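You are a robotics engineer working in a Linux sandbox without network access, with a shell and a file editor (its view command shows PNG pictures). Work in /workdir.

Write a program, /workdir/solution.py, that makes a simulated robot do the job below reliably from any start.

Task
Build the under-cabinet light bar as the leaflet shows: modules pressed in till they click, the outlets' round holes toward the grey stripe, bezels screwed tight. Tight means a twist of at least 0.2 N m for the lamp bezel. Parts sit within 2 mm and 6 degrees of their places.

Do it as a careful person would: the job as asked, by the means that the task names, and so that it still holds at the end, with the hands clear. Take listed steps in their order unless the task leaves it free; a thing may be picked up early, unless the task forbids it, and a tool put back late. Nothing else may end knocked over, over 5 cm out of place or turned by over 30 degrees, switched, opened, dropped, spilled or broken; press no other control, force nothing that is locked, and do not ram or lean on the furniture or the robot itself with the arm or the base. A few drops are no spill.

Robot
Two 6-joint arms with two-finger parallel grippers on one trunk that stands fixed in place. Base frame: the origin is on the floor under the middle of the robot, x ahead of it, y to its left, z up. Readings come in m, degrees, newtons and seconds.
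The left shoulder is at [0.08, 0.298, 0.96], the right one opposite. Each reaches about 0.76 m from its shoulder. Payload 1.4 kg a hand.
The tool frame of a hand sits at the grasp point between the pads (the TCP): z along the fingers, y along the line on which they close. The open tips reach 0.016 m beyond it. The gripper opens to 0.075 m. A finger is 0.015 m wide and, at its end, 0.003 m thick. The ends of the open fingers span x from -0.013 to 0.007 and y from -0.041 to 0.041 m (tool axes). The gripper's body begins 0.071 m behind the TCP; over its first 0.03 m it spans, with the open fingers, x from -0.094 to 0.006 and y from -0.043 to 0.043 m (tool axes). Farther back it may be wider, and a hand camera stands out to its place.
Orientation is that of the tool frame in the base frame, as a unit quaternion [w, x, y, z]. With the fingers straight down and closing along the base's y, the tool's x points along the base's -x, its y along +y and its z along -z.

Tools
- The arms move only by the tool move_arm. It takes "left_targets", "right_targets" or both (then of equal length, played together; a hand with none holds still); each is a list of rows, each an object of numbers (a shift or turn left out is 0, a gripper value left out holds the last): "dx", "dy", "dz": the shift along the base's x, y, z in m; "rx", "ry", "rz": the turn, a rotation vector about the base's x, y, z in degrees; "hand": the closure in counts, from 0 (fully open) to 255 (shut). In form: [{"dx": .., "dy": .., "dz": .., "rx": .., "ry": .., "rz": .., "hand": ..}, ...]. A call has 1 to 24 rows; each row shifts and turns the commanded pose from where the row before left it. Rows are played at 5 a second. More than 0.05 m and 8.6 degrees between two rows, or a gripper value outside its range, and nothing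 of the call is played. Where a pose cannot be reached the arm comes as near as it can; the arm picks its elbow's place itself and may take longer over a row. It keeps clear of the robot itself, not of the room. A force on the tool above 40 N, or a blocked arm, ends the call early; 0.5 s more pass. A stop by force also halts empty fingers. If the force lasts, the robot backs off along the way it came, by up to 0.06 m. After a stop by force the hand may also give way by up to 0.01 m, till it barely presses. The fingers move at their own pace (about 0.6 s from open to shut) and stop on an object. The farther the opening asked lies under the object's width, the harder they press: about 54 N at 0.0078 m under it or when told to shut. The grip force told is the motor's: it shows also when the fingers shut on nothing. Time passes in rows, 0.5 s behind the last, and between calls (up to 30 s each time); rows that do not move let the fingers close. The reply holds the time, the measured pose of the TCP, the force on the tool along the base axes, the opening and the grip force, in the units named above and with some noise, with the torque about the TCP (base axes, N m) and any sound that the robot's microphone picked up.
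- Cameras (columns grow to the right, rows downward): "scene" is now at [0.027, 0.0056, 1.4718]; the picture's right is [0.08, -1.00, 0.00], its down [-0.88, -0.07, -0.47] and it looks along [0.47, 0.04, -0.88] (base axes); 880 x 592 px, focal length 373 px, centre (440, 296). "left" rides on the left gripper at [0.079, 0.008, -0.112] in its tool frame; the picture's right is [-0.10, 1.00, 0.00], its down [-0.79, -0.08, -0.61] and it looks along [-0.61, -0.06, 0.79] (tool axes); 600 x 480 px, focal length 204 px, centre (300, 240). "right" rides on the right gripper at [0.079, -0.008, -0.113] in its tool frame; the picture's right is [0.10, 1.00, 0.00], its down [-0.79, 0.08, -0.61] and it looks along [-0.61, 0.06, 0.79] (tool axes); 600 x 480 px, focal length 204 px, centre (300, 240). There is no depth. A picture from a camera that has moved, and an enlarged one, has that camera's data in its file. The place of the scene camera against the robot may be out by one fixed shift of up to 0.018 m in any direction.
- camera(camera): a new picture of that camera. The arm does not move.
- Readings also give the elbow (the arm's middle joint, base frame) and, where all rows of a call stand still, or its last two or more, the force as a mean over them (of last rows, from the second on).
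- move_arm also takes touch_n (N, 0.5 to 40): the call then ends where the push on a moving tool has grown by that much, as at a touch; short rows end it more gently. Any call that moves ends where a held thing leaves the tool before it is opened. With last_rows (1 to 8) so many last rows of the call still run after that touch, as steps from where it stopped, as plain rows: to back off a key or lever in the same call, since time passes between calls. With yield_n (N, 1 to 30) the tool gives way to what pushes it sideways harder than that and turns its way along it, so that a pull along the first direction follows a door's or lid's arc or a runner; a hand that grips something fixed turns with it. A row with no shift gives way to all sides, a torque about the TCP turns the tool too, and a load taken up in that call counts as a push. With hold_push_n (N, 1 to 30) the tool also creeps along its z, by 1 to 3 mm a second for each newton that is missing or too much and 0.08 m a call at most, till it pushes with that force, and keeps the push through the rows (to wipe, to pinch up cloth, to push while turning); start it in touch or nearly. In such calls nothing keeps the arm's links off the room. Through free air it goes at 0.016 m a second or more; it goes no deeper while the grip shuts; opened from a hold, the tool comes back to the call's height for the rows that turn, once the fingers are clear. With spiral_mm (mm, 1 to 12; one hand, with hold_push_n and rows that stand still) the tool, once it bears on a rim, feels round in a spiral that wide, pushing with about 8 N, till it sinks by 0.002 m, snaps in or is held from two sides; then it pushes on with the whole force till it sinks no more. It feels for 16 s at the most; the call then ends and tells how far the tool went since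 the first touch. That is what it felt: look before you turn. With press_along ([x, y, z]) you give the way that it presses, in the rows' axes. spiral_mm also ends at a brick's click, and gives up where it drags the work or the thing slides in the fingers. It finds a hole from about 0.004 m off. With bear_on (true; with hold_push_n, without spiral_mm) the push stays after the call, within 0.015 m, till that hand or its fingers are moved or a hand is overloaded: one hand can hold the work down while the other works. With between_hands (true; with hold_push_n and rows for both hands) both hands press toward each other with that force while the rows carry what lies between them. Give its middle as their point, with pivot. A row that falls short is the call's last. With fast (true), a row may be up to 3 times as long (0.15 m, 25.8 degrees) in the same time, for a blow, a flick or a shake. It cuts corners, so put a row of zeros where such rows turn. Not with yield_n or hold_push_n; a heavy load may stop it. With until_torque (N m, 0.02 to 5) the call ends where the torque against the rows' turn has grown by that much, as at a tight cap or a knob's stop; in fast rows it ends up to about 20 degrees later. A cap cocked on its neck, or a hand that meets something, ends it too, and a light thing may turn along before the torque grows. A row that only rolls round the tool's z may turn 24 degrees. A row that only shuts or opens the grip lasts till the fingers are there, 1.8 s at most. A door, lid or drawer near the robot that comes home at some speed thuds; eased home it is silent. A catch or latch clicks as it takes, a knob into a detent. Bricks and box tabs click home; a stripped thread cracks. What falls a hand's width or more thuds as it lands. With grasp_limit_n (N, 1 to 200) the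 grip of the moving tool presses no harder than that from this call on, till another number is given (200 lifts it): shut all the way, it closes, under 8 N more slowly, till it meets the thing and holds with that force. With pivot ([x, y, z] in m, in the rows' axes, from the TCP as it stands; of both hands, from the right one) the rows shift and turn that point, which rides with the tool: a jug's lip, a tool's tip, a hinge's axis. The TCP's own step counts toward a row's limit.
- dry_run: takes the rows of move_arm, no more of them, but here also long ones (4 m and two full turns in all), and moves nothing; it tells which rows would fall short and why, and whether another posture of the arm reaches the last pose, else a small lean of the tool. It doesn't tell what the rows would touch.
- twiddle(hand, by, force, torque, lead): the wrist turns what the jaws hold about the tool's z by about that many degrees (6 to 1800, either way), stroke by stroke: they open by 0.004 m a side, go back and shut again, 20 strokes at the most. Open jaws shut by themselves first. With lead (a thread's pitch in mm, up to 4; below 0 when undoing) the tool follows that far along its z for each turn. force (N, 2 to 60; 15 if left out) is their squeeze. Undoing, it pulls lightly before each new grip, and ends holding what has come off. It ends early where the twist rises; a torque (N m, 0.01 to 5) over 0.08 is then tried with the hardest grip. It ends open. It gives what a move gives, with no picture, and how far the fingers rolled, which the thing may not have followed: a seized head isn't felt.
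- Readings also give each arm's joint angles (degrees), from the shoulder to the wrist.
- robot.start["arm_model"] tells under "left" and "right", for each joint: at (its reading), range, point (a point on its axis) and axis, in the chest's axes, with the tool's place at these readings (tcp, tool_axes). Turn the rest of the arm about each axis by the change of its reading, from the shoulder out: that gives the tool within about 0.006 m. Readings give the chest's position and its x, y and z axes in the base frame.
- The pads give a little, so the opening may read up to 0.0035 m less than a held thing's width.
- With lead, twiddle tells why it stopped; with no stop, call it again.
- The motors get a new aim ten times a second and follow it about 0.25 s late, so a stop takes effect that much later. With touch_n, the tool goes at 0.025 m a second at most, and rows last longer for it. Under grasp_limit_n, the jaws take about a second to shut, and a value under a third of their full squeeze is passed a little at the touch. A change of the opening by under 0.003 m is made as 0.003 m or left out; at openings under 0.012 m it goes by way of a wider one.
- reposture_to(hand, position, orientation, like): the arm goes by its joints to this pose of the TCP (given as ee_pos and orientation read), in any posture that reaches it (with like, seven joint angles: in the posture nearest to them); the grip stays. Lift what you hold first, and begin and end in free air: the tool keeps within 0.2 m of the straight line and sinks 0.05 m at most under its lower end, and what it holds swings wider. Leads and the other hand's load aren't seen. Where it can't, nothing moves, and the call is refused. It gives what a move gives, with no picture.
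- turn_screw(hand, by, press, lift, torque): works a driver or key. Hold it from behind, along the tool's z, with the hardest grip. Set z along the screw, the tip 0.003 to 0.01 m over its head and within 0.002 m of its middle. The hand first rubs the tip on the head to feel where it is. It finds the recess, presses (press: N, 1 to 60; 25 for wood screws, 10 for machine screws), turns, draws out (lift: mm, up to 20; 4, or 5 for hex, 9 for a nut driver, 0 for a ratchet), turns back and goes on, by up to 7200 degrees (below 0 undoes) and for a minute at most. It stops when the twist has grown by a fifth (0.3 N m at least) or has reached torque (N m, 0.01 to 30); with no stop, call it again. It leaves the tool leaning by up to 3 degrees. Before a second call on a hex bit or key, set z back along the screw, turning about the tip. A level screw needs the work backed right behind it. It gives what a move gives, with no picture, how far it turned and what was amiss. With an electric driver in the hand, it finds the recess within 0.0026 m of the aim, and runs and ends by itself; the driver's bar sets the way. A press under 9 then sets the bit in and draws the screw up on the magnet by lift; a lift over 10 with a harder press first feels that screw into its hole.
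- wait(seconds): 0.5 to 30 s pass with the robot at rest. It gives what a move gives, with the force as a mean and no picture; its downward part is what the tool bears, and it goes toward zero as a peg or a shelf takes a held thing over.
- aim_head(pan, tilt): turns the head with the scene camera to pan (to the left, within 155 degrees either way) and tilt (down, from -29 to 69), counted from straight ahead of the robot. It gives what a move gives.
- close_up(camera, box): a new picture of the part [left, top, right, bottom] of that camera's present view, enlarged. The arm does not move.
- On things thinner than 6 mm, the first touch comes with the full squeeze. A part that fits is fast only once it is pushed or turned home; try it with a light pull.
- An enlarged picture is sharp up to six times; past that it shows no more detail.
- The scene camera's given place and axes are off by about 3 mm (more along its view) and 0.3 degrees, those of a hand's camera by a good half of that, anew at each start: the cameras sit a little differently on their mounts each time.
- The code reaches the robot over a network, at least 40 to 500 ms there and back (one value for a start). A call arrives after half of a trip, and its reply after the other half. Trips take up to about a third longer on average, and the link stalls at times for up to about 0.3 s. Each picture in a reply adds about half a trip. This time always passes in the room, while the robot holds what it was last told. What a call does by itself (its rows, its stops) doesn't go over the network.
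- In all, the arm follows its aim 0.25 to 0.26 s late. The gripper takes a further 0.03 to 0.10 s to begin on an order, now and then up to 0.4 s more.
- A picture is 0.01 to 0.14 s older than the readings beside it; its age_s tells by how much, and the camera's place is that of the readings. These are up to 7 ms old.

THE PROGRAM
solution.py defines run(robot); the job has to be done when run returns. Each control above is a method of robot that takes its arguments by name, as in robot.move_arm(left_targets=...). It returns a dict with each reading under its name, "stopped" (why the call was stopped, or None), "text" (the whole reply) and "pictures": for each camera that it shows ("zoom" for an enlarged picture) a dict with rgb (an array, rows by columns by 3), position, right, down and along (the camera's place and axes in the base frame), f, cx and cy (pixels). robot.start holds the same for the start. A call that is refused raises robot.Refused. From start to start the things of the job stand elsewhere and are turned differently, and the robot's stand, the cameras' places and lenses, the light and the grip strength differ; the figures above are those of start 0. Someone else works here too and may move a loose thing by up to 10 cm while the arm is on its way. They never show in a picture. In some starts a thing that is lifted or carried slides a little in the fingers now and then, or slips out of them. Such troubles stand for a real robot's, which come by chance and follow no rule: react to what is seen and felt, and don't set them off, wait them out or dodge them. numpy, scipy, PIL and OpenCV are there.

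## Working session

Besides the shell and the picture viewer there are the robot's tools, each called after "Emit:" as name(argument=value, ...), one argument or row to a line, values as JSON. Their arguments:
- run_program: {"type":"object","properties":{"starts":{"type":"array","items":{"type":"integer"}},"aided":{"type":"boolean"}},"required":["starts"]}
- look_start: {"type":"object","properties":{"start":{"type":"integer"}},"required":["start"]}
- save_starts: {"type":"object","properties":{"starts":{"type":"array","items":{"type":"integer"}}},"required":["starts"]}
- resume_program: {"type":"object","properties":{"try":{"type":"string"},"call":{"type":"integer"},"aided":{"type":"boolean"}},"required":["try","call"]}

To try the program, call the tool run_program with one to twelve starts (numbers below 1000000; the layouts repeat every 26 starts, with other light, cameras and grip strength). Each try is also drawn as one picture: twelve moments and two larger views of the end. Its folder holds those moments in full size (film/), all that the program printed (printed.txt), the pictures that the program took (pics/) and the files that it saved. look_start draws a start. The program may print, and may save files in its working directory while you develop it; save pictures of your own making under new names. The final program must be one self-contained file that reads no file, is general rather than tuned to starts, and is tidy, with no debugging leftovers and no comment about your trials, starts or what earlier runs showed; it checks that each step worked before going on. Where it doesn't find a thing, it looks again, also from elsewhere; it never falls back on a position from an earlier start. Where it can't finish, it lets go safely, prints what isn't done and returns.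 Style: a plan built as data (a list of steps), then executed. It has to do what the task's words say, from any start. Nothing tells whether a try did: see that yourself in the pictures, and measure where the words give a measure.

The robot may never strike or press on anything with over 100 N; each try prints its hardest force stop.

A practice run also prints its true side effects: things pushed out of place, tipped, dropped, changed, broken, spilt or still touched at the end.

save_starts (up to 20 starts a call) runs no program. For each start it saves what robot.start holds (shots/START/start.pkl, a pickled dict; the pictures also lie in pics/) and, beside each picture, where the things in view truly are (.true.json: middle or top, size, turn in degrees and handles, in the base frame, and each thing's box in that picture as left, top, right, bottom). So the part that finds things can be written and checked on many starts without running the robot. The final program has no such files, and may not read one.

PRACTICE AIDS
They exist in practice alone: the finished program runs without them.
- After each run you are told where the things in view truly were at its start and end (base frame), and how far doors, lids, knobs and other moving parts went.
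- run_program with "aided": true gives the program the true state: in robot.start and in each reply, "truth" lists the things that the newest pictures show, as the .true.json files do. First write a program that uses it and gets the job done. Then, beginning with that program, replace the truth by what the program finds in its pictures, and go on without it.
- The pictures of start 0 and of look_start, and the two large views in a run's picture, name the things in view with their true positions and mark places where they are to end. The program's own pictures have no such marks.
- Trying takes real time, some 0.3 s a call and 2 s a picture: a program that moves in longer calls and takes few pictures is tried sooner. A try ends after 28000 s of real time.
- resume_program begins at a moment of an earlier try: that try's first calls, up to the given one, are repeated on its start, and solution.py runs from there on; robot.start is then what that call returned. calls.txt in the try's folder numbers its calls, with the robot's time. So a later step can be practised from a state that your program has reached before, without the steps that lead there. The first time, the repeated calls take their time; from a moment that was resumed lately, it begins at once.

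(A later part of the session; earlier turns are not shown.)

```bash
cd /workdir; cat src/e_*.py src/f_*.py
```

```text
# ---------------------------------------------------------------- arms

FRICTION = np.array([0.36, 1.4, 0.7, 0.68, 0.66, 0.58])
STIFFNESS = np.array([80, 80, 80, 10, 10, 10]) * DEG
PARK_JOINTS = {"left": np.array([55.0, 10, 90, 75, 0, 0]), "right": np.array([-55.0, 10, 90, 75, 0, 0])}
LEAST_BEND = 18.0
OPEN = 75 * MM
DOWN = np.array([0, 0, -1.0])


class Trouble(Exception):
    """Something didn't go as it should."""


def read_pose(reply, side):
    w, x, y, z = reply[side + "_orientation"]
    return frame(reply[side + "_ee_pos"], Rotation.from_quat([x, y, z, w]).as_matrix())


def counts(gap):
    return float(np.clip(255 * (1 - gap / OPEN), 0, 255))


class Arm:
    """Moves one arm to true poses, leading each joint by its friction."""

    def __init__(self, robot, tracker, side):
        self.robot, self.tracker, self.side = robot, tracker, side
        self.q = joints(side, read_pose(robot.start, side))
        self.aim, self.lag = self.q.copy(), np.zeros(6)
        self.friction = FRICTION.copy()
        self.doubt = np.array([np.diag([0.5, (0.3 * friction) ** 2]) for friction in FRICTION])
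        self.reply, self.gap, self.clicks = robot.start, robot.start[side + "_finger_gap"], 0
        model, eye = robot.start["arm_model"][side], Picture(side, robot.start["pictures"][side])
        chest = frame(robot.start["chest position"], np.array(robot.start["chest axes"]).T)
        u, _, vt = np.linalg.svd(np.array(model["tool_axes"]).T)
        tracker.mounts[side] = inverse(chest @ frame(model["tcp"], u @ vt)) @ eye.read

    def pose(self):
        return self.tracker.tool(self.side, self.q, self.lag)

    def view(self):
        """A stand-in for a picture taken now, to tell where things would show."""
        return View(self.side, (self.q, self.lag, self.gap))

    def wanted(self, pose):
        """The joint readings at which the tool truly has this pose."""
        true = joints(self.side, pose, LEAST_BEND)
        return true - self.tracker.offsets(self.side, true, self.lag)

    def note(self, reply):
        q = joints(self.side, read_pose(reply, self.side))
        self.tracker.arm_moved(self.side, np.maximum(abs(q - self.q) - 0.1, 0))
        self.q, self.reply, self.gap = q, reply, reply[self.side + "_finger_gap"]
        self.clicks += bool(re.search(r"heard:.*(snap|click)", reply["text"]))
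        if reply["stopped"]:
            self.restart()

    def restart(self):
        """After a stop the robot aims at where the tool is."""
        self.aim = self.q.copy()
        self.doubt[:, 0, 0] += 2

    def line(self, pose, start=None, step=25 * MM):
        """Joint readings along a straight way."""
        start = self.pose() if start is None else start
        shift, spin = pose[:3, 3] - start[:3, 3], rotvec(pose[:3, :3] @ start[:3, :3].T)
        n = max(1, math.ceil(norm(shift) / step), math.ceil(norm(spin) / (5 * DEG)))
        return [self.wanted(frame(start[:3, 3] + shift * k / n, rot(spin * k / n) @ start[:3, :3]))
                for k in range(1, n + 1)]

    def sweep(self, goal, start=None, pace=1.0):
        """Joint readings along a way on which all joints turn evenly."""
        start = self.q if start is None else start
        n = 1
        while True:
            path = [start + (goal - start) * k / n for k in range(n + 1)]
            longest = max(self._steps(a, b) for a, b in zip(path, path[1:])) / pace
            if longest <= 1:
                return path[1:]
            n = math.ceil(n * longest)

    def _steps(self, a, b):
        distance, angle = apart(forward(self.side, a), forward(self.side, b))
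        return max(distance / 0.045, angle / 8)

    def strain(self, q, point, force):
        """How far the soft joints' aim must lie beyond them for a point of the tool to push so."""
        return jacobian(self.side, q, point)[:3].T @ force / STIFFNESS

    def rows(self, path, point=(0, 0, 0), force=(0, 0, 0)):
        """Rows for a way of joint readings; the commanded pose is taken to follow them."""
        rows, last = [], self.q
        for q in path:
            moving = np.clip(abs(q - last) / 0.15, 0, 1)
            self.lag = self.lag + moving * (np.sign(q - last) - self.lag)
            rows += self.rows_to(q + self.lag * self.friction + (self.strain(q, point, force) if any(force) else 0))
            last = q
        return rows

    def rows_to(self, aim):
        rows = []
        for q in self.sweep(aim, self.aim):
            a, b = forward(self.side, self.aim), forward(self.side, q)
            values = np.r_[b[:3, 3] - a[:3, 3], rotvec(b[:3, :3] @ a[:3, :3].T) / DEG]
            rows.append(dict(zip(("dx", "dy", "dz", "rx", "ry", "rz"), map(float, values))))
            self.aim = q.copy()
        return rows

    def play(self, rows, may_stop=False, **options):
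        """Plays rows and tells whether all of them ran."""
        for first in range(0, len(rows), 24):
            self.note(self.robot.move_arm(**{self.side + "_targets": rows[first:first + 24]}, **options))
            if self.reply["stopped"] and may_stop:
                return False
            if self.reply["stopped"]:
                raise Trouble(f"the {self.side} arm was stopped: {self.reply['stopped']}")
        return True

    def follow(self, path, rest=3):
        """Goes a way through free air."""
        start = self.q
        before = (self.q, self.aim, self.lag)  #D
        self.play(self.rows(path) + [{}] * rest)
        moves(self, before, path, rest)  #D
        if rest > 1:
            self.learn(start, path[-1])

    def learn(self, start, goal):
        """Where the joints came to rest tells of their true aim and their friction."""
        error = self.q - goal
        if apart(forward(self.side, self.q), forward(self.side, goal))[0] > 0.03:
            self.restart()
            raise Trouble(f"the {self.side} arm didn't get where it was sent")
        self.doubt[:, 0, 0] += 0.02 + np.minimum(abs(self.q - start) / 120, 0.4)
        self.doubt[:, 1, 1] += (0.03 * FRICTION) ** 2
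        sliding = ((self.q - start) * self.lag > 0.3) | (error * self.lag < -0.15)
        for k in np.flatnonzero(sliding & (abs(self.lag) > 0.9)):
            slope = np.array([1, -self.lag[k]])
            gain = self.doubt[k] @ slope / (slope @ self.doubt[k] @ slope + 0.1)
            self.doubt[k] -= np.outer(gain, slope @ self.doubt[k])
            self.aim[k], self.friction[k] = (self.aim[k], self.friction[k]) + gain * np.clip(error[k], -2, 2)
        self.friction = np.clip(self.friction, 0.3 * FRICTION, 2 * FRICTION)

    def go(self, pose, step=25 * MM, rest=3):
        self.follow(self.line(pose, step=step), rest)

    def rise(self, height, step=10 * MM):
        self.go(raised(self.pose(), height), step, rest=2)

    def bear(self, keys, point, rest=1, **options):
        """Goes through pairs of a pose and the force with which a point of the tool is to push there."""
        rows = []
        self.lag[1] = 1
        for pose, force in keys:
            q = self.wanted(pose)
            rows += self.rows_to(q + self.lag * self.friction * (1, 1, 1, 0, 0, 0) + self.strain(q, point, force))
        return self.play(rows + [{}] * rest, **options)

    def firm_push(self, pose, point, force):
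        """The straightest push with this downward force that the soft joints can give, if there is one."""
        q, away = self.wanted(pose), outward(self.side, pose)
        for slant in np.arange(0, 0.46, 0.05):
            push = force * (DOWN + slant * away)
            distance, angle = apart(forward(self.side, q), forward(self.side, q + self.strain(q, point, push)))
            if distance < 0.122 and angle < 18:
                return push
        return None

    def relax(self):
        """Stops pushing, and stays."""
        self.play(self.rows_to(self.q + np.clip(self.aim - self.q, -0.5 * self.friction, 0.5 * self.friction)) + [{}])

    def spread(self, gap):
        if abs(gap - self.gap) > 1.5 * MM:
            self.play([{"hand": counts(gap)}])

    def shut(self, force):
        self.play([{"hand": 255}, {}], grasp_limit_n=force)

    def picture(self, around=None, radius=None):
        """The hand camera's whole view, or an enlarged one round a point in the camera's axes."""
        if around is None:
            data = self.robot.camera(camera=self.side)["pictures"][self.side]
        else:
            whole = self.robot.start["pictures"][self.side]
            size = np.array(np.shape(whole["rgb"])[1::-1])
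            middle = np.array([whole["cx"], whole["cy"]]) + whole["f"] * around[:2] / around[2]
            half = size / size[1] * np.clip(whole["f"] * radius / around[2], size[1] / 12, size[1] / 2.2)
            middle = np.clip(middle, half + 0.01, size - half - 0.01)
            data = enlarge(self.robot, self.side, middle - half, middle + half)
        picture = Picture(self.side, data)
        q = joints(self.side, picture.read @ inverse(self.tracker.mounts[self.side]))
        picture.hand = (q, self.lag.copy(), self.gap)
        return picture


def enlarge(robot, camera, low, high):
    return robot.close_up(camera=camera, box=[float(v) for v in (*low, *high)])["pictures"]["zoom"]


def move_both(left, right, left_path, right_path):
    starts = left.q, right.q
    rows = [left.rows(left_path), right.rows(right_path)]
    count = max(map(len, rows)) + 3
    rows = [own + [{}] * (count - len(own)) for own in rows]
    for first in range(0, count, 24):
        reply = left.robot.move_arm(left_targets=rows[0][first:first + 24], right_targets=rows[1][first:first + 24])
        left.note(reply)
        right.note(reply)
        if reply["stopped"]:
            raise Trouble(f"the arms were stopped: {reply['stopped']}")
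    left.learn(starts[0], left_path[-1])
    right.learn(starts[1], right_path[-1])
# ---------------------------------------------------------------- the table seen from the head

AREA_X, AREA_Y = (0.16, 0.86), (-0.60, 0.60)
MAP_SCALE = 1400
OUTLINES = [("lens", 10.05, 180, ("lamp", "reflector", "lens")), ("bezel", 39, 180, ("bezel",)),
            ("outlet", 32.05, 7.5, ("outlet",)), ("cover", 29.9, 5, ("cover",))]
LEAST_MATCH = {"lamp": 0.55, "reflector": 0.38, "lens": 0.65, "bezel": 0.47, "outlet": 0.42, "cover": 0.45}
HALF_TURN = upright(0, 0, 0, 180)


class Part:
    """A loose part. Its form is its kind when it is upright, else the way in which it has fallen.

    It is checked once that form is certain. An outlet's or a cover's yaw may be out by a half turn till it is sure.
    """

    def __init__(self, form, pose, facing=1.0, checked=False):
        self.kind = FALLS[form].kind if form in FALLS else form
        self.form, self.pose, self.checked, self.belief, self.set_downs = form, pose, checked, 0.0, 0
        self.weigh(facing)

    @property
    def sure(self):
        return self.checked and self.belief > 0.3

    @property
    def standing(self):
        return self.form == self.kind and self.pose[2, 3] < TABLE_Z + 1.5 * MM and lean_of(self.pose) < 2

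    @property
    def middle(self):
        return apply(self.pose, SHAPES[self.form].middle)

    def near(self, other, distance):
        return norm((self.middle - other.middle)[:2]) < distance

    def weigh(self, facing):
        """Adds what a picture tells of the way it faces. Tells whether the pose stays."""
        belief = self.belief + facing
        self.pose, self.belief = self.pose if belief >= 0 else self.pose @ HALF_TURN, min(abs(belief), 1.5)
        return belief >= 0


def overhead(pictures, camera_pose):
    """The head's pictures joined into one that looks straight down from the same eye."""
    eye, axes = camera_pose[:3, 3], np.array([[0.0, -1, 0], [-1, 0, 0], [0, 0, -1]])
    f, centre = MAP_SCALE * (eye[2] - TABLE_Z), MAP_SCALE * np.array([AREA_Y[1] - eye[1], AREA_X[1] - eye[0]])
    size = tuple(int(MAP_SCALE * np.ptp(span)) for span in (AREA_Y, AREA_X))
    rgb = np.zeros((size[1], size[0], 3), np.uint8)

    def lens(focal, middle):
        return np.array([[focal, 0, middle[0] - 0.5], [0, focal, middle[1] - 0.5], [0, 0, 1]])

    for picture in pictures:
        warp = lens(picture.f, picture.centre) @ camera_pose[:3, :3].T @ axes @ np.linalg.inv(lens(f, centre))
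        cv2.warpPerspective(picture.rgb, warp, size, rgb, cv2.INTER_LINEAR | cv2.WARP_INVERSE_MAP,
                            cv2.BORDER_TRANSPARENT)
    return Picture("map", {"rgb": rgb, "f": f, "cx": centre[0], "cy": centre[1], "position": eye,
                           "right": axes[:, 0], "down": axes[:, 1], "along": axes[:, 2]})


def search_outline(view, samples, height, yaws, count):
    """The best upright poses anywhere on the table for level edges at one height."""
    field = cv2.resize(cv2.GaussianBlur(view.field(), (0, 0), 1.0), None, fx=0.5, fy=0.5,
                       interpolation=cv2.INTER_AREA)
    eye = view.read[:3, 3]
    scale = view.f / (eye[2] - height) / 2
    scores = []
    for yaw in yaws:
        points, tangents = ((samples[:, k:k + 3] @ turn(2, yaw).T)[:, 1::-1] * -1 for k in (0, 3))
        pixels = np.rint(points * scale).astype(int)
        half = abs(pixels).max(0)
        template = np.zeros((2 * half[1] + 1, 2 * half[0] + 1, 4), np.float32)
        code = edge_code(np.c_[tangents[:, 1], -tangents[:, 0]], samples[:, 9]) / len(samples)
        np.add.at(template, tuple((pixels + half).T[::-1]), code)
        padded = cv2.copyMakeBorder(field, half[1], half[1], half[0], half[0], cv2.BORDER_CONSTANT)
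        scores.append(cv2.matchTemplate(padded, template, cv2.TM_CCORR))
    scores = np.array(scores)
    best = scores.max(0)
    found = []
    for row, column in peaks(best, count, 15):
        y, x = eye[1::-1] - (np.array([column, row]) + 0.5 - view.centre / 2) / scale
        found.append((best[row, column], x, y, yaws[scores[:, row, column].argmax()]))
    return found


def slide(view, edges, pose, span):
    """The pose moved along its y to where the edges (camera axes) suit the picture best."""
    steps = np.arange(-span, span + 1)[:, None] * MM * pose[:3, 1]
    return shifted(pose, steps[shift_scores(view, edges, steps @ view.read[:3, :3]).argmax()])


def find_bar(view, built, about=0.0):
    """The housing's pose, turned about so: found by its level edges, and lengthwise by those that run across."""
    level = built.samples[(abs(built.samples[:, 2]) < 7 * MM) & (built.samples[:, 9] != 0)]
    yaw = search_outline(view, level, BAR_Z, about + np.arange(-36, 37, 3), 1)[0][3]
    _, x, y, yaw = search_outline(view, level, BAR_Z, yaw + np.arange(-2, 2.1), 1)[0]
    pose = upright(x, y, BAR_Z, yaw)
    seen = inverse(view.read) @ pose
    edges = visible_edges(view, built, seen)
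    return slide(view, edges[abs(edges[:, 3:6] @ seen[:3, 1]) < 0.7], pose, 0 if built is BAR else 80)


def match_shape(view, shape, x, y, yaws, span, blockers, step=1):
    """Score and pose of the best fit of a whole shape that lies on the table with its middle near a place."""
    back, origin = inverse(view.read), frame(shape.middle * (-1, -1, 0))
    steps = np.arange(-span, span + 0.1, step) * MM
    shifts = np.array([(a, b, 0) for a in steps for b in steps])
    best = (0.0, None)
    for yaw in yaws:
        pose = upright(x, y, TABLE_Z, yaw) @ origin
        edges = visible_edges(view, shape, back @ pose, blockers)
        if len(edges) > 40:
            scores = shift_scores(view, edges, shifts @ back[:3, :3].T)
            if scores.max() > best[0]:
                best = (float(scores.max()), shifted(pose, shifts[scores.argmax()]))
    return best


def match_forms(view, kind, x, y, span, blockers):
    """Score and best fit for each way in which such a part can lie near a place."""
    for form in [kind] + [name for name, fall in FALLS.items() if fall.kind == kind]:
        shape = WHOLE.get(form, SHAPES[form])
        even = kind in ROUND and abs(shape.rest[2, 2]) > 0.99
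        _, pose = match_shape(view, shape, x, y, [180] if even else np.arange(0, 360, 7.5), span, blockers, 1.5)
        if pose is not None:
            yaws = [180] if even else yaw_of(pose) + np.arange(-6, 7, 2)
            score, pose = match_shape(view, shape, *apply(pose, shape.middle)[:2], yaws, 2, blockers, 0.5)
            yield score, Part(form, pose, 0)


def colours(picture, pose, points):
    """Colours at points (mm) of a thing whose pose is given in the camera's axes."""
    return picture.sample(picture.project(apply(pose, np.array(points, float) * MM))[None])[0]


def ring(radius, z):
    return [(radius * math.cos(a), radius * math.sin(a), z) for a in np.arange(12) * np.pi / 6]


def patch(x, y, z, count=5):
    return list(itertools.product(*(np.linspace(np.min(v), np.max(v), count if np.ptp(v) else 1) for v in (x, y, z))))


def tint(rgb, table):
    """Brightness, warmth and greenness of colours against the table's."""
    red, green, blue = np.moveaxis(np.log(np.asarray(rgb, np.float32) + 4) - np.log(table + 4), -1, 0)
    return (red + green + blue) / 3, red - blue, green - (red + blue) / 2


def colour_fits(kind, shade):
    """Whether a thing's colours, given by shade for points on it, suit this kind."""
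    def grey(points, darkest):
        light, warmth, green = np.median(shade(points), 1)
        return light > darkest and warmth < -0.2 and abs(green) < 0.12

    if kind == "bezel":
        return np.median(shade(ring(8, 39))[0]) < np.median(shade(ring(21, 39))[0]) - 0.6
    if kind == "cover":
        return grey(patch((-35, 35), (-3, 3), 30), -0.8)
    if kind == "outlet":
        return grey(patch((-17, 17), (-12, 12), 32, 2) + patch(0, (-14, 14), 32, 2), -1.2)
    z = 18 if kind == "lamp" else 12
    light, _, green = shade(patch((-9, 9), (-9, 9), z, 9))
    yellow = np.percentile(green, 92) - np.percentile(green, 10) > 0.1 and np.median(light) > 0
    even = np.ptp(np.percentile(np.r_[light, shade(ring(14, 11))[0]], (8, 92))) < 0.25 and np.median(light) > 0.1
    if kind == "lamp":
        return yellow and grey(ring(15, 15.6), -0.2)
    if kind == "lens":
        return even and not yellow and grey(ring(14, 11), 0.1)
    return not even and not yellow and np.median(shade(ring(17.8, 10.9))[1]) < -0.1


def module_kind(shade, eye):
    """Which module it is; eye is the camera's place in the module's axes."""
    if np.median(shade(patch((-9, 9), (-6, 6), 35))[2]) < -0.12:
        return "switch"
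    if abs(eye[0]) > abs(eye[1]):
        side = patch(math.copysign(21, eye[0]), (-12, 12), 26.5)
    else:
        side = patch((-15, 15), math.copysign(17.5, eye[1]), 26.5)
    light = np.median(shade(side)[0]) + np.median(shade(patch((-17, 17), (-12, 12), 32, 2))[0])
    return "outlet" if light > 0.48 else "usb"


def facing(kind, picture, pose):
    """Above 0 if an outlet's hole or a cover's slot is where its shape has it, below 0 if opposite."""
    if kind == "outlet":
        ahead, behind = (np.sort(colours(picture, pose, patch((6.5 * s, 10 * s), (-1.5, 1.5), 32)).mean(1))[12]
                         for s in (1, -1))
        return float((behind - ahead) / (max(ahead, behind) + 5))
    if kind == "cover":
        eye = unit(inverse(pose)[:3, 3] - (0, 0, 15 * MM))
        left, middle, right = (np.log(colours(picture, pose, patch(x, math.copysign(7.75, eye[1]), (3, 19))) + 6)
                               for x in ((-30, -17), (-8, 8), (17, 30)))
        contrast = np.percentile(abs(middle - (left + right) / 2).max(1), 65)
        slot = np.clip((contrast - 0.13) * 10, -1, 1) * np.clip(abs(eye[1]) * 6 - 0.8, 0, 1)
        return float(-np.sign(eye[1]) * slot * (1 if slot > 0 else np.clip(abs(unit(eye[:2])[1]) * 4 - 2.2, 0, 1)))
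    return 1.0


def yaw_by_stripe(view, bar):
    """The housing's yaw at which its x points away from the grey stripe."""
    yaw = wrap(yaw_of(bar), 180)
    seen = inverse(view.read) @ upright(*bar[:3, 3], yaw)
    side = [np.median(colours(view, seen, patch(-40, (-200, 200), z, 40))) for z in range(-22, -7)]
    return yaw if min(side) < 0.8 * np.median(side) else yaw + 180


def table_colour(view, bar):
    seen = inverse(view.read) @ frame(bar[:3, 3])
    for depth in (-60, 250):
        found = colours(view, seen, patch((-300, depth), (-BAR_END, BAR_END), -33, 20))
        if found.any(1).mean() > 0.5:
            break
    return np.median(found[found.any(1)], 0)


def find_parts(view, bar):
    """Every upright part on the table, the clearest first."""
    back, table = inverse(view.read), table_colour(view, bar)
    blockers = [(BAR, back @ bar, 1 * MM)]
    found = []
    for outline, height, step, kinds in OUTLINES:
        samples = SHAPES[outline].samples
        top = samples[(abs(samples[:, 2] - height * MM) < 0.2 * MM) & (samples[:, 5] == 0)]
        places = search_outline(view, top, TABLE_Z + height * MM, np.arange(0, 180, step), 30)
        for (score, x, y, yaw), kind in itertools.product(places, kinds):
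            if score < 0.3 or (abs(apply(inverse(bar), (x, y, 0))[:2]) < (45 * MM, (BAR_END + 16) * MM)).all():
                continue
            yaws = [0] if kind in ROUND else yaw + step * np.array([-0.35, 0, 0.35])
            score, pose = match_shape(view, SHAPES[kind], x, y, yaws, 5 if kind == "lamp" else 3, blockers)

            def shade(points):
                return np.array(tint(colours(view, back @ pose, points), table))

            if score > LEAST_MATCH[kind] and colour_fits(kind, shade):
                name = module_kind(shade, inverse(back @ pose)[:3, 3]) if kind == "outlet" else kind
                if name == "usb" and abs(facing("outlet", view, back @ pose)) > 0.5:
                    name = "outlet"
                found.append((score, Part(name, pose, facing(name, view, back @ pose))))
    parts = []
    for _, part in sorted(found, key=lambda entry: -entry[0]):
        if not any(part.near(other, 33 * MM) for other in parts):
            parts.append(part)
    return parts


def blank(image, view, shape, pose, border):
    """Wipes a thing's outline, and so many pixels round it, off an image that matches the view."""
    outline = cv2.convexHull(view.project(apply(inverse(view.read) @ pose, shape.corners)).astype(np.int32))
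    cv2.fillConvexPoly(image, outline, 0)
    cv2.polylines(image, [outline], True, 0, 2 * border)


def find_strays(view, kind, things, expected):
    """Parts of a kind, lying in any way, that would account for edges off the known things; the likeliest first."""
    free = np.ones(view.rgb.shape[:2], np.float32)
    for shape, pose in things:
        blank(free, view, shape, pose, 14 if np.ptp(shape.corners) > 0.2 else 4)
    view, eye, found = view.masked(free), view.read[:3, 3], []
    busy = cv2.GaussianBlur((view.field()[..., :2] ** 2).sum(2), (0, 0), 20)
    blockers = [(shape, inverse(view.read) @ pose, 1 * MM) for shape, pose in things[:1]]
    pixels = np.indices(busy.shape) - view.centre[::-1, None, None]
    x, y = eye[:2, None, None] - pixels * (eye[2] - TABLE_Z - 12 * MM) / view.f
    nearness = 1 / (1 + ((x - expected[0]) ** 2 + (y - expected[1]) ** 2) / 0.4 ** 2)
    for spot in map(tuple, peaks(busy * nearness ** 3, 5, 31)):
        options = list(match_forms(view, kind, x[spot], y[spot], 15, blockers))
        log("  stray?", "%d %d busy %.3f" % (x[spot] * 1000, y[spot] * 1000, busy[spot]), *["%s %.2f" % (p.form[len(kind):], s) for s, p in options])  #D
        score, part = max(options, key=lambda option: option[0], default=(0, None))
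        found.append((score * nearness[spot], part))
    return [part for score, part in sorted(found, key=lambda option: -option[0]) if score > 0.3]


def find_clutter(view, bar, parts):
    """Heights of the coloured things that lie on the table, over the overhead picture's pixels."""
    coloured = abs(tint(cv2.GaussianBlur(view.image, (0, 0), 2), table_colour(view, bar))[2]) > 0.1
    coloured[:, ndimage.binary_dilation(coloured.mean(0) > 0.5, iterations=8)] = False
    coloured = cv2.morphologyEx(coloured.astype(np.uint8), cv2.MORPH_OPEN, np.ones((5, 5), np.uint8))
    for part in parts:
        blank(coloured, view, SHAPES[part.form], part.pose, 12)
    return coloured * np.float32(0.016)


def find_leaflet(view, bar):
    """The pose of the leaflet's foot: the nearest long straight edge behind the housing."""
    level = LEAFLET.samples[:, 2] == 0
    lines = [line for line in search_outline(view, LEAFLET.samples[level], TABLE_Z, np.arange(-6, 6.1, 0.5), 60)
             if line[1] > bar[0, 3] + 0.1]
    _, x, y, yaw = min((line for line in lines if line[0] > 0.75 * lines[0][0]), key=lambda line: line[1],
                       default=(0, AREA_X[1], 0, 0))
    foot, sides = upright(x, y, TABLE_Z, yaw), LEAFLET.samples[~level]
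    seen = inverse(view.read) @ foot
    edges = np.c_[apply(seen, sides[:, :3]), sides[:, 3:6] @ seen[:3, :3].T, sides[:, [9, 11]]]
    return slide(view, edges, foot, 200)
```

```bash
cd /workdir; cat src/g_*.py src/h_*.py
```

```text
# ---------------------------------------------------------------- choosing grasps

GRID = 2 * MM
GRID_CORNER, GRID_SIZE = np.array([-0.1, -0.8]), (520, 800)
PLATFORM_X, PLATFORM_Z = 0.17, 0.905
TIP, PAD = np.array([7, 0, 15.5]) * MM, np.array([0.5, 0, 9]) * MM
PINCH_HEIGHT = {"lamp": 9, "reflector": 3.5, "lens": 5, "bezel": 22, "outlet": 24, "usb": 24, "switch": 24,
                "cover": 20, **{form: SHAPES[form].pinch / MM - 9 for form in FALLS}}
LOWEST_PINCH = {"lamp": 6, **dict.fromkeys(MODULES, 20.5)}
OPENING = {"lamp": 54, "reflector": 54, "lens": 54, "bezel": 72, "outlet": 56, "usb": 56, "switch": 56, "cover": 36,
           **{form: min(72, np.ptp(SHAPES[form].corners[:, 1]) / MM + 20) for form in FALLS}}
ONE_WAY = ("cover", *FALLS)
SYMMETRY = {"lamp": 36, "reflector": 36, "lens": 36, "bezel": 36, "outlet": 1, "usb": 2, "switch": 2, "cover": 1}
TILTS = np.arange(-12, 61, 3.0)
LEAN = 7.0
NOWHERE, DETOUR = 1000.0, 7.0

# In mm over its seat, a part enters at height, comes to rest at floor and counts as in from inside on.
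# It is tipped about an edge at reach from its middle, and dipped in so far back.
Entry = collections.namedtuple("Entry", "height floor inside reach back")
ENTRIES = {"cover": Entry(24, 12, 16, -20, 3.5), "lamp": Entry(5.8, 0, 5, 19, 3.5),
           "reflector": Entry(4.1, 0, 2.4, -9, 2.5), "lens": Entry(5, 0, 5.5, 0, 0), "bezel": Entry(36, 6, 8.5, 0, 0),
           **dict.fromkeys(MODULES, Entry(21.2, 0, 4, 22, 5))}
Step = collections.namedtuple("Step", "name kind seat place secure base", defaults=[None])
Grasp = collections.namedtuple("Grasp", "cost side opening heading tilt bank")


def finger_points(gap):
    half = gap / MM / 2
    outline = [(7.2, 15.5, 2.8), (1, 15.5, 2.8), (-6, 15.5, 2.8), (7.4, 8, 4.3), (-11, 8, 4.3), (7.5, -2, 6),
               (-19, -2, 6), (7.6, -12, 8), (-26, -12, 8), (8, -26, 14), (-36, -26, 14), (8, -42, 21), (-48, -42, 21),
               (8.5, -60, 29), (-60, -60, 29)]
    return np.array([(x, side * (half + y), z) for side in (-1, 1) for x, z, thick in outline
                     for y in (0, thick)]) * MM


def body_points(side):
    """The gripper's body, the camera and its boom in the tool frame."""
    view, up = np.array([-0.61, 0, 0.79]), np.array([0.79, 0, 0.61])
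    camera = np.array([79, 8 if side == "left" else -8, -112]) - 12 * view
    cube = [camera + a * view + b * up + (0, c, 0) for a, b, c in itertools.product((-13, 0, 13), repeat=3)]
    boom = np.linspace(camera + 6 * up, (0, 0, -150), 6)
    body = list(itertools.product((-94, -45, 9), (-48, -24, 0, 24, 48), (-71, -101)))
    return np.vstack([cube, boom, body]) * MM


def reach_cost(side, poses):
    q, spare = solve(side, poses[:, :3, :3], poses[:, :3, 3])
    slack = np.minimum(q - JOINT_LOW, JOINT_HIGH - q)[:, [0, 1, 3, 4, 5]].min(1)
    return (NOWHERE * ((spare < 7 * MM) | (slack < 7)) + np.interp(spare / MM, (7, 10, 16, 26), (7, 2.5, 0.8, 0))
            + np.clip(1 - slack / 25, 0, 1) * 2 + (q[:, 5] / 100) ** 2)


class Room:
    """The height of everything on the table, to keep the hands off it."""

    def __init__(self, clutter, things, shunned=()):
        x, y = GRID_CORNER[:, None, None] + GRID * np.indices(GRID_SIZE)
        pixels = np.dstack([AREA_Y[1] - y, AREA_X[1] - x]).astype(np.float32) * MAP_SCALE
        self.top = cv2.remap(clutter, pixels, None, cv2.INTER_NEAREST, borderMode=cv2.BORDER_REPLICATE)
        self.top += np.float32(TABLE_Z)
        self.top[x < PLATFORM_X] = PLATFORM_Z
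        hulls = [apply(pose, hull) for shape, pose in things for hull in shape.hulls]
        for hull in sorted(hulls, key=lambda corners: corners[:, 2].max()):
            outline = cv2.convexHull(np.rint(16 * (hull[:, 1::-1] - GRID_CORNER[::-1]) / GRID).astype(np.int32))
            cv2.fillConvexPoly(self.top, outline, float(hull[:, 2].max()), shift=4)
        self.shunned, self._widened = shunned, {}

    def height(self, points, margin):
        """The greatest height within the margin (mm) round each point."""
        if margin not in self._widened:
            disc = cv2.getStructuringElement(cv2.MORPH_ELLIPSE, (2 * round(margin * MM / GRID) + 1,) * 2)
            self._widened[margin] = cv2.dilate(self.top, disc)
        cells = np.clip(np.rint((points[..., :2] - GRID_CORNER) / GRID).astype(int), 0, np.array(GRID_SIZE) - 1)
        return self._widened[margin][cells[..., 0], cells[..., 1]]

    def headroom(self, poses, points, margin):
        """For each tool pose, how far the lowest of its points stays above things."""
        world = points @ poses[:, :3, :3].transpose(0, 2, 1) + poses[:, None, :3, 3]
        return (world[..., 2] - self.height(world, margin)).min(1)

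    def cost(self, side, poses, gap):
        """How awkward tool poses are: by reach, joint limits, nearness to things, and earlier trouble there."""
        cost = reach_cost(side, poses)
        within = cost < NOWHERE
        poses, fingers, body = poses[within], finger_points(gap), body_points(side)
        tight = self.headroom(poses, body, 6) / MM
        near = NOWHERE * ((tight < 2) | (self.headroom(poses, fingers, 0) < 1 * MM))
        near += np.clip(1 - tight / 15, 0, 1) * 4 + np.clip(1 - self.headroom(poses, body, 20) / 0.02, 0, 1) * 1.5
        for margin, price in ((2, 3), (4, 1), (8, 0.5)):
            near += price * (self.headroom(poses, fingers, margin) < 0)
        for pose in self.shunned:
            alike = np.einsum("nij,ij->n", poses[:, :3, :3], pose[:3, :3]) > 1 + 2 * math.cos(15 * DEG)
            near += 2 * (alike & (abs(poses[:, :3, 3] - pose[:3, 3]) < (0.03, 0.03, 0.08)).all(1))
        cost[within] += near
        return cost

    def open_spots(self, bar, count):
        """Places before the housing with the most bare table round them."""
        room = ndimage.distance_transform_edt(self.top < TABLE_Z + 1 * MM) * GRID
        x, y = GRID_CORNER[:, None, None] + GRID * np.indices(GRID_SIZE)
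        worth = np.minimum(room, 0.075) - 0.08 * np.hypot(x - 0.39, y)
        worth[(x < 0.29) | (x > bar[0, 3]) | (abs(y - bar[1, 3]) > 0.26) | (room < 0.036)] = -1
        spots = []
        while len(spots) < count and worth.max() > -1:
            best = np.unravel_index(worth.argmax(), worth.shape)
            spots.append((x[best], y[best], room[best]))
            worth[np.hypot(x - x[best], y - y[best]) < 0.035] = -1
        return spots


def tipped(pivot, toward, angle):
    """The motion that tips things about a point so that their side in that direction goes down."""
    rotation = rot(np.cross((0, 0, 1), toward) * angle * DEG)
    return frame(pivot - rotation @ pivot, rotation)


def width_of(form, heading):
    """A part's width between fingers whose heading is given in the part's axes."""
    return np.ptp(SHAPES[form].corners[:, int(abs(wrap(heading, 180)) < 45 or form in ONE_WAY)]) - 1.4 * MM * ("bezel" in form)


def skew_of(form, heading):
    """By how much the fingers are turned against a part's faces."""
    return 0 * heading if form in ROUND else wrap(heading, 180 if form in ONE_WAY else 90)


def grasp_pose(form, heading, tilt, bank=0.0):
    """The tool's pose in a part's axes."""
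    rotation = attitude(heading, tilt, bank)
    if form in FALLS:
        return frame((0, 0, SHAPES[form].pinch) - rotation @ PAD, rotation)
    short = 7 * np.clip(1 - tilt / 45, 0.1, 1)
    height = PINCH_HEIGHT[form] + (0.3 * max(0, tilt - 35) if form == "bezel" else 0)
    return frame(turn(2, heading) @ (-short * MM, 0, height * MM) - rotation @ TIP, rotation)


@functools.lru_cache(None)
def square_grasps(form):
    """Headings, tilts and tool poses of the grasps that leave a part as it stands."""
    step = 10 if form in ROUND else 180 if form in ONE_WAY else 90
    tilts = np.arange(-48, 61, 2.0) if form in FALLS else TILTS
    angles = np.array(list(itertools.product(np.arange(0.0, 360, step), tilts)))
    return angles, np.array([grasp_pose(form, *pair) for pair in angles])


@functools.lru_cache(None)
def skewed_grasps(form):
    """Grasps that reach farther but twist or tilt the part, with what that costs."""
    steepest = {"cover": 35, "reflector": 10, "lens": 10}.get(form, 15)
    angles = np.array([(heading, tilt, bank) for heading in np.arange(0, 360, 7.5) for tilt in TILTS[TILTS > 15]
                       for bank in np.linspace(-steepest, steepest, 11) if abs(skew_of(form, heading)) < 55])
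    poses = np.array([grasp_pose(form, *three) for three in angles])
    fingers = finger_points(OPENING[form] * MM if form in ROUND else OPEN)
    fingers = np.vstack([fingers, (fingers[:-2] + fingers[2:])[fingers[:-2, 1] * fingers[2:, 1] > 0] / 2])
    up = np.array([turn(2, heading) @ turn(0, bank)[:, 2] for heading, _, bank in angles])
    points = fingers @ poses[:, :3, :3].transpose(0, 2, 1) + poses[:, None, :3, 3]
    depth = np.max([SHAPES[form].depth(points + back * MM * up[:, None]).max(1) for back in (0, 8, 16, 24)], 0)
    twist, tilt = (35, 14) if form == "cover" else (22, 7)
    price = 1 + (skew_of(form, angles[:, 0]) / twist) ** 2 + (angles[:, 2] / tilt) ** 2
    free = depth < -3 * MM
    return angles[free], poses[free], (price + np.clip(depth / MM + 6, 0, None))[free]


def mount_costs(room, side, step, bar, poses):
    """How awkward it is to fit a step's part with the tool at these poses in the part's axes."""
    seat = raised(bar @ step.seat, 13 * MM if step.kind == "cover" else 0)
    width = 42 * MM if step.kind in MODULES else width_of(step.kind, 0)
    cost = room.cost(side, seat @ poses, width + (0 if step.kind in MODULES else 6 * MM))
    entry = ENTRIES[step.kind]
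    hover = raised(bar @ step.seat, (entry.height + 10) * MM)
    hover = tipped(hover[:3, 3], outward(side, seat), LEAN * np.sign(entry.reach)) @ hover
    cost = np.maximum(cost, reach_cost(side, hover @ poses))
    tilt = np.arccos(-poses[:, 2, 2].clip(-1, 1)) / DEG
    return cost + ((tilt - 12) / 18) ** 2 + NOWHERE * (tilt > 46)


def turn_costs(room, side, form, bar, poses):
    """Places to set a fallen part down turned, with their costs for each tool pose in the part's axes."""
    shape, tipping = SHAPES[form], frame(rotation=turn(1, -FALLS[form].angle))
    corners = apply(tipping, shape.corners)
    landing = shifted(tipping, -np.r_[apply(tipping, shape.middle)[:2], corners[:, 2].min()])
    places = np.array([upright(x, y, TABLE_Z, yaw) @ landing
                       for x, y, _ in room.open_spots(bar, 8) for yaw in range(0, 360, 15)]).reshape(-1, 4, 4)
    costs = np.full((len(places), len(poses)), NOWHERE)
    for k in np.flatnonzero((landing @ poses)[:, 2, 2] < -0.4):
        costs[:, k] = room.cost(side, places @ poses[k], OPENING[form] * MM)
    for margin, price in ((6, NOWHERE), (20, 2)):
        costs += price * (room.headroom(places, shape.corners, margin) < -1 * MM)[:, None]
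    return costs, places


def onward_costs(room, step, form, bar):
    """For each arm and square grasp, the cost of turning a fallen part, or of fitting an upright one."""
    _, poses = square_grasps(form)
    if form in FALLS:
        return {side: turn_costs(room, side, form, bar, poses)[0].min(0, initial=NOWHERE) for side in SIDES}
    folds = SYMMETRY[form]
    return {side: np.tile(mount_costs(room, side, step, bar, poses).reshape(folds, -1).min(0), folds)
            for side in SIDES}


def choose_grasp(room, form, pose, onward):
    """The best grasp of a part; onward gives what would follow each square grasp, if not a detour."""
    angles, poses = square_grasps(form)
    openings = [(OPENING[form] * MM, 0), ((OPENING[form] - 7) * MM, 2.5)]
    found, easiest, detour = [], NOWHERE, DETOUR * (3 if form in FALLS else 1)
    for side, (opening, narrow) in itertools.product(SIDES, openings):
        cost = room.cost(side, pose @ poses, opening) + narrow
        easiest = min(easiest, cost.min())
        cost += np.minimum(onward[side], detour + (angles[:, 1] / 30) ** 2)
        found.append(Grasp(cost.min(), side, opening, *angles[cost.argmin()], 0.0))
    if easiest > 4:
        angles, poses, price = skewed_grasps(form)
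        for side, (opening, narrow) in itertools.product(SIDES, openings if form in ROUND else [(OPEN, 0)]):
            cost = room.cost(side, pose @ poses, opening) + narrow + price + detour + (angles[:, 1] / 30) ** 2
            found.append(Grasp(cost.min(), side, opening, *angles[cost.argmin()]))
    return min(found)


def choose_spot(room, bar, side, form, held, onward):
    """Where and how turned to set a held part down, so that it can be taken up and fitted."""
    _, poses = square_grasps(form)
    usable = {arm: onward[arm] < NOWHERE for arm in SIDES}
    yaws = np.arange(0, 360, 10)
    best = (3 * NOWHERE, None)
    for x, y, free in room.open_spots(bar, 14):
        places = np.array([upright(x, y, TABLE_Z, yaw) for yaw in yaws])
        cost = room.cost(side, places @ inverse(held), OPENING[form] * MM) * 1.0
        cost += np.clip((0.065 if form == "cover" else 0.05) - free, 0, 1) * 150
        corners = SHAPES[form].corners
        cost += 2 * NOWHERE * (room.headroom(places, corners, 6) < -1 * MM)
        again = None
        for k in np.argsort(cost):
            if cost[k] >= best[0]:
                break
            if again is None or form not in ROUND:
                again = min((room.cost(arm, places[k] @ poses[usable[arm]], OPENING[form] * MM)
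                             + onward[arm][usable[arm]]).min(initial=40) for arm in SIDES)
            if cost[k] + again < best[0]:
                best = (cost[k] + again, places[k])
    return best


def choose_drag(room, form, pose):
    """Cost, arm, pose of the shut fingers on a far part's top, and the shift that brings the part nearer."""
    corners = SHAPES[form].corners
    radius = np.ptp(corners[corners[:, 2] > height_of(form) - 0.1 * MM, :2], axis=0).min() / 2
    options = []
    for side, beyond in itertools.product(SIDES, (1.2, 0.8, 0.4, 0)):
        away = outward(side, pose)
        rotations = [attitude(heading_of(away) + turned, tilt, bank) for turned in range(-60, 61, 6)
                     for tilt in range(24, 61, 4) for bank in range(-66, 67, 6)]
        touch = pose[:3, 3] + beyond * radius * away + (0, 0, height_of(form))
        poses = np.array([frame(touch - rotation @ TIP, rotation) for rotation in rotations])
        costs = room.cost(side, poses, 0) + 6 * (1.2 - beyond)
        for turned, length in itertools.product((0, -25, 25, -50, 50), (0.035, 0.02)):
            shift = turn(2, turned) @ away * -length
            places = np.array([shifted(pose, shift * share) for share in (0.5, 1)])
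            blocked = room.headroom(places, corners, 8).min() < -1 * MM
            cost = room.cost(side, shifted(poses[costs.argmin()], shift)[None], 0)[0] + NOWHERE * blocked
            options.append((costs.min() + cost + abs(turned) / 10 - 200 * length, side, poses[costs.argmin()], shift))
    return min(options, key=lambda option: option[0])


def choose_stroke(room, side, kind, place, opening):
    """Headings, clockwise, and the tilt for the longest easy stroke round a part."""
    headings = heading_of(outward(side, place)) - yaw_of(place) + np.arange(90, -91, -6)
    options = []
    for tilt in np.arange(0, 43, 3):
        poses = np.array([place @ grasp_pose(kind, heading, tilt) for heading in headings])
        costs = room.cost(side, poses, opening)
        for count in range(5, 19):
            worst = np.lib.stride_tricks.sliding_window_view(costs, count).max(1)
            first = worst.argmin()
            options.append((worst[first] + 70 / count + (tilt / 25) ** 2, tilt, first, count))
    _, tilt, first, count = min(options)
    return headings[first:first + count], tilt
# ---------------------------------------------------------------- keeping track of the table

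CALIBRATION_VIEWS = [(0.45, 0.16, 0.88, -10, 15), (0.56, 0.16, 0.88, -20, 38), (0.50, 0.18, 0.87, 40, 15),
                     (0.47, 0.20, 0.87, -85, 20), (0.36, 0.17, 0.87, -30, 25), (0.46, 0.16, 0.86, -20, 0)]
HIGH_VIEWS = [(0.42, 0.2, 0.9, -15, 0), (0.52, 0.2, 0.95, -15, 18)]
HEAD_AIMS = [(0, 56), (10, 50), (-10, 62)]
TILES = list(itertools.product([(0.5, 0.84), (0.18, 0.53)], [(0.15, 0.58), (-0.2, 0.2), (-0.58, -0.15)]))
NUDGED = (1.5, 1.5, 0.3)
FOUND, CLEAR, HOUSING_FOUND = 0.42, 0.62, 0.56
CLEARANCE, UNSEEN = 28 * MM, 25 * MM


def mirrored(side, x, y, z, heading, tilt):
    """A tool pose that is given for the left arm, for either arm."""
    sign = 1 if side == "left" else -1
    return frame((x, y * sign, z), attitude(heading * sign, tilt))


class Bench:
    """Knows what lies where, and moves the hands about above it."""

    def __init__(self, robot):
        self.robot, self.tracker = robot, Tracker()
        self.arms = {side: Arm(robot, self.tracker, side) for side in SIDES}
        self.arm, self.calibrated = self.arms[SIDES[0]], False
        self.needed, self.parts, self.missed = collections.Counter(), [], []
        self.clutter, self.leaflet, self.mishaps = None, None, []

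    def things(self, without=None):
        loose = [(SHAPES[part.form], part.pose) for part in self.parts if part is not without]
        return [(self.tracker.built, self.tracker.bar()), (LEAFLET, self.leaflet), *loose]

    def room(self, without=None, more=()):
        return Room(self.clutter, [*self.things(without), *more], self.mishaps)

    def calibrate(self):
        """Finds the housing and uses it to learn the arms' and cameras' errors."""
        tracker, arms = self.tracker, list(self.arms.values())
        move_both(*arms, *(arm.sweep(PARK_JOINTS[arm.side]) for arm in arms))
        for pan, tilt in HEAD_AIMS:
            self.robot.aim_head(pan=pan, tilt=tilt)
            picture = self.head_picture()
            tracker.place_bar(find_bar(overhead([picture], picture.read), BAR), (30, 30, 5))
            if tracker.fit([picture], "bar", 6) >= 0.5:
                break
        else:
            raise Trouble("the housing isn't to be seen")
        fitted = collections.Counter()
        for view in CALIBRATION_VIEWS:
            move_both(*arms, *(arm.sweep(arm.wanted(mirrored(arm.side, *view))) for arm in arms))
            for arm in arms:
                span, rolls = [(40, np.arange(-8, 9, 2)), (25, np.arange(-6, 7, 2)), (20, (0,)), (10, (0,))][
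                    min(3, fitted[arm.side])]
                fitted[arm.side] += tracker.fit([arm.picture()], "bar", span, rolls, least=0.6) >= 0.6
        move_both(*arms, *(arm.sweep(PARK_JOINTS[arm.side]) for arm in arms))
        log("calibrated", dict(fitted), tracker.state[BAR_STATE], tracker.state[SCENE_STATE])  #D
        if min(fitted[side] for side in SIDES) < 3:
            tracker.reset()
            raise Trouble("the hand cameras don't make out the housing")
        self.calibrated = True

    def head_picture(self):
        return Picture("scene", self.robot.camera(camera="scene")["pictures"]["scene"])

    def head_view(self):
        """The table as the head sees it, in detail. The housing's place is brought up to date."""
        tracker, whole = self.tracker, self.head_picture()
        pictures, eye = [whole], tracker.camera(whole)
        for xs, ys in TILES:
            corners = whole.project(apply(inverse(eye), list(itertools.product(xs, ys, (TABLE_Z, BAR_Z)))))
            low, high = (np.clip(corner, 0, whole.size).round() for corner in (corners.min(0), corners.max(0)))
            pictures.append(Picture("scene", enlarge(self.robot, "scene", low, high)))
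        view, fresh = overhead(pictures, eye), tracker.twin()
        fresh.place_bar(find_bar(view, tracker.built, round(yaw_of(tracker.bar()))), (8, 8, 1.5))
        tracker.loosen(BAR_STATE, (3, 3, 0.7))
        shares = fresh.fit(pictures, "bar", 14), tracker.fit(pictures, "bar", 14)
        log("head: bar %.2f %.2f" % shares, fresh.state[BAR_STATE], tracker.state[BAR_STATE])  #D
        if shares[0] > shares[1] + 0.03:
            tracker.state, tracker.cov = fresh.state, fresh.cov
        if tracker.built is BAR:
            tracker.state[BAR_STATE][2] = yaw_by_stripe(view, tracker.bar())
        return view

    def hand_views(self):
        """Stretches of the table as the hand cameras see them from high up."""
        for view, side in itertools.product(HIGH_VIEWS, SIDES):
            arm = self.call_up(side)
            self.travel(arm, mirrored(side, *view))
            whole = arm.picture()
            self.tracker.fit([whole], "bar", 14, least=0.7)
            boxes = [(whole.size * (left, 0), whole.size * (left + 0.5, 0.5)) for left in (0.05, 0.45)]
            yield overhead([Picture(side, enlarge(self.robot, side, *box)) for box in boxes], self.tracker.camera(whole))

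    def misses(self, part):
        """How often such a part was sought in vain at this place."""
        return sum(other.kind == part.kind and other.near(part, 12 * MM) for other in self.missed)

    def lacking(self):
        return self.needed - collections.Counter(part.kind for part in self.parts if self.misses(part) < 2)

    def note_parts(self, found):
        """Adds the new ones among the parts found, as far as they are needed."""
        known = self.parts + [part for part in found if not any(part.near(other, 28 * MM) for other in self.parts)]
        known.sort(key=lambda part: (self.misses(part), not part.checked))
        self.parts = [part for kind, count in self.needed.items()
                      for part in [other for other in known if other.kind == kind][:count]]
        log("survey", len(found), *["%s(%d,%d)%s" % (p.form, *p.pose[:2, 3] * 1000, "" if p.sure else "?" if p.checked else "!") for p in self.parts])  #D

    def note_strays(self, view):
        """Seeks what is still lacking as having fallen, near where the last trouble was."""
        self.parts = [part for part in self.parts if self.misses(part) < 2]
        for kind in self.lacking():
            strays = find_strays(view, kind, self.things(), (self.mishaps or [self.tracker.bar()])[-1][:2, 3])
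            self.note_parts([part for part in strays if self.misses(part) < 2][:1])

    def survey(self):
        """Looks for all parts that are still to be fitted: with the head, and if need be with the hands."""
        for arm in self.arms.values():
            self.park(arm)
        self.tracker.forget()
        view = self.head_view()
        bar = self.tracker.bar()
        found = find_parts(view, bar)
        for part in found:
            part.checked = self.clutter is None or any(old.checked and old.near(part, 6 * MM) for old in self.parts)
        self.parts, self.leaflet = [part for part in self.parts if not part.standing], find_leaflet(view, bar)
        self.note_parts(found)
        self.note_strays(view)
        self.clutter = find_clutter(view, bar, found + self.parts)
        keep(view.rgb, "survey")  #D
        views = self.hand_views()
        while self.lacking() and (view := next(views, None)):
            keep(view.rgb, "survey")  #D
            self.note_parts(find_parts(view, self.tracker.bar()))
            self.note_strays(view)

    def travel(self, arm, goal):
        """Goes up as far as is needed to clear things, across, and straight down to the goal."""
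        tracker, room, start = self.tracker, self.room(), arm.pose()
        if norm((goal - start)[:2, 3]) > 60 * MM:
            room.top = room.top.clip(TABLE_Z + UNSEEN)
        points, loaded = [finger_points(arm.gap), body_points(arm.side)], tracker.holder == arm.side
        if loaded:
            points += [apply(tracker.part(), hull) for hull in tracker.shape.hulls]
        for level in np.arange(min(start[2, 3], goal[2, 3], 0.96), 0.97, 0.012):
            ends = raised(start, max(0, level - start[2, 3])), raised(goal, max(8 * MM, level - goal[2, 3]))
            way = np.linspace(*(joints(arm.side, pose, LEAST_BEND) for pose in ends), 60)
            if room.headroom(np.array([forward(arm.side, q) for q in way]), np.vstack(points), 12).min() > CLEARANCE:
                break
        if level > start[2, 3] + 2 * MM:
            arm.go(ends[0], 15 * MM, rest=2)
        arm.follow(arm.sweep(arm.wanted(ends[1]), arm.wanted(ends[0]), pace=0.5 if loaded else 0.8), rest=2)
        arm.follow(arm.line(goal, ends[1], 10 * MM))

    def park(self, arm):
        if abs(arm.q - PARK_JOINTS[arm.side]).max() > 8:
            self.travel(arm, forward(arm.side, PARK_JOINTS[arm.side]))

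    def call_up(self, side):
        """One arm, with the other one out of its way."""
        self.park(self.arms[SIDES[side == SIDES[0]]])
        self.arm = self.arms[side]
        return self.arm

    def look(self, arm, span, wide=False, rolls=(0,)):
        """Fits the followed part, and in a wide look the housing too.

        Returns the enlarged picture and the shares of the part's and the housing's edges that were found.
        """
        tracker, housing = self.tracker, 0.0
        pictures = [arm.picture()] if wide else []
        corners = tracker.shape.corners
        middle = apply(tracker.seen(arm.view(), "part"), corners.mean(0))
        pictures.append(arm.picture(middle, 0.05 if wide else np.ptp(corners, axis=0).max() / 2 + (10 + span) * MM))
        if wide:
            housing = tracker.fit(pictures, "bar", 8, least=0.7)
        if 0.05 < housing < 0.7:
            tracker.loosen(BAR_STATE, (4, 4, 1))
            housing = tracker.fit(pictures, "bar", 22, (-4, -2, 0, 2, 4), least=HOUSING_FOUND)
        share = tracker.fit(pictures[-1:], "part", span, rolls, least=FOUND)
        shown(tracker, pictures, share, housing, wide)  #D
        return pictures[-1], share, housing

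    def viewpoints(self, place, axis=None):
        """Arms and poses that show a place from several sides; an axis is one to look along."""
        room, options = self.room(), []
        for side, back in itertools.product(SIDES, (0.0, 0.05, 0.1)):
            away = outward(side, place)
            angles = list(itertools.product(heading_of(away) + np.arange(-75, 76, 15), (5, 20, 35)))
            poses = np.array([frame(place[:3, 3] - back * away + (0, 0, 0.09), attitude(*pair)) for pair in angles])
            rays = unit(place[:3, 3] - (poses @ self.tracker.mounts[side])[:, :3, 3])
            costs = room.cost(side, poses, OPEN) + 20 * back - (0 if axis is None else 8 * abs(rays @ axis))
            options += [(cost, side, pose, ray) for cost, pose, ray in zip(costs, poses, rays) if cost < 20]
        options.sort(key=lambda option: option[0])
        while options:
            _, side, pose, ray = options[0]
            yield side, pose
            options = [option for option in options if option[3] @ ray < 0.9]
```

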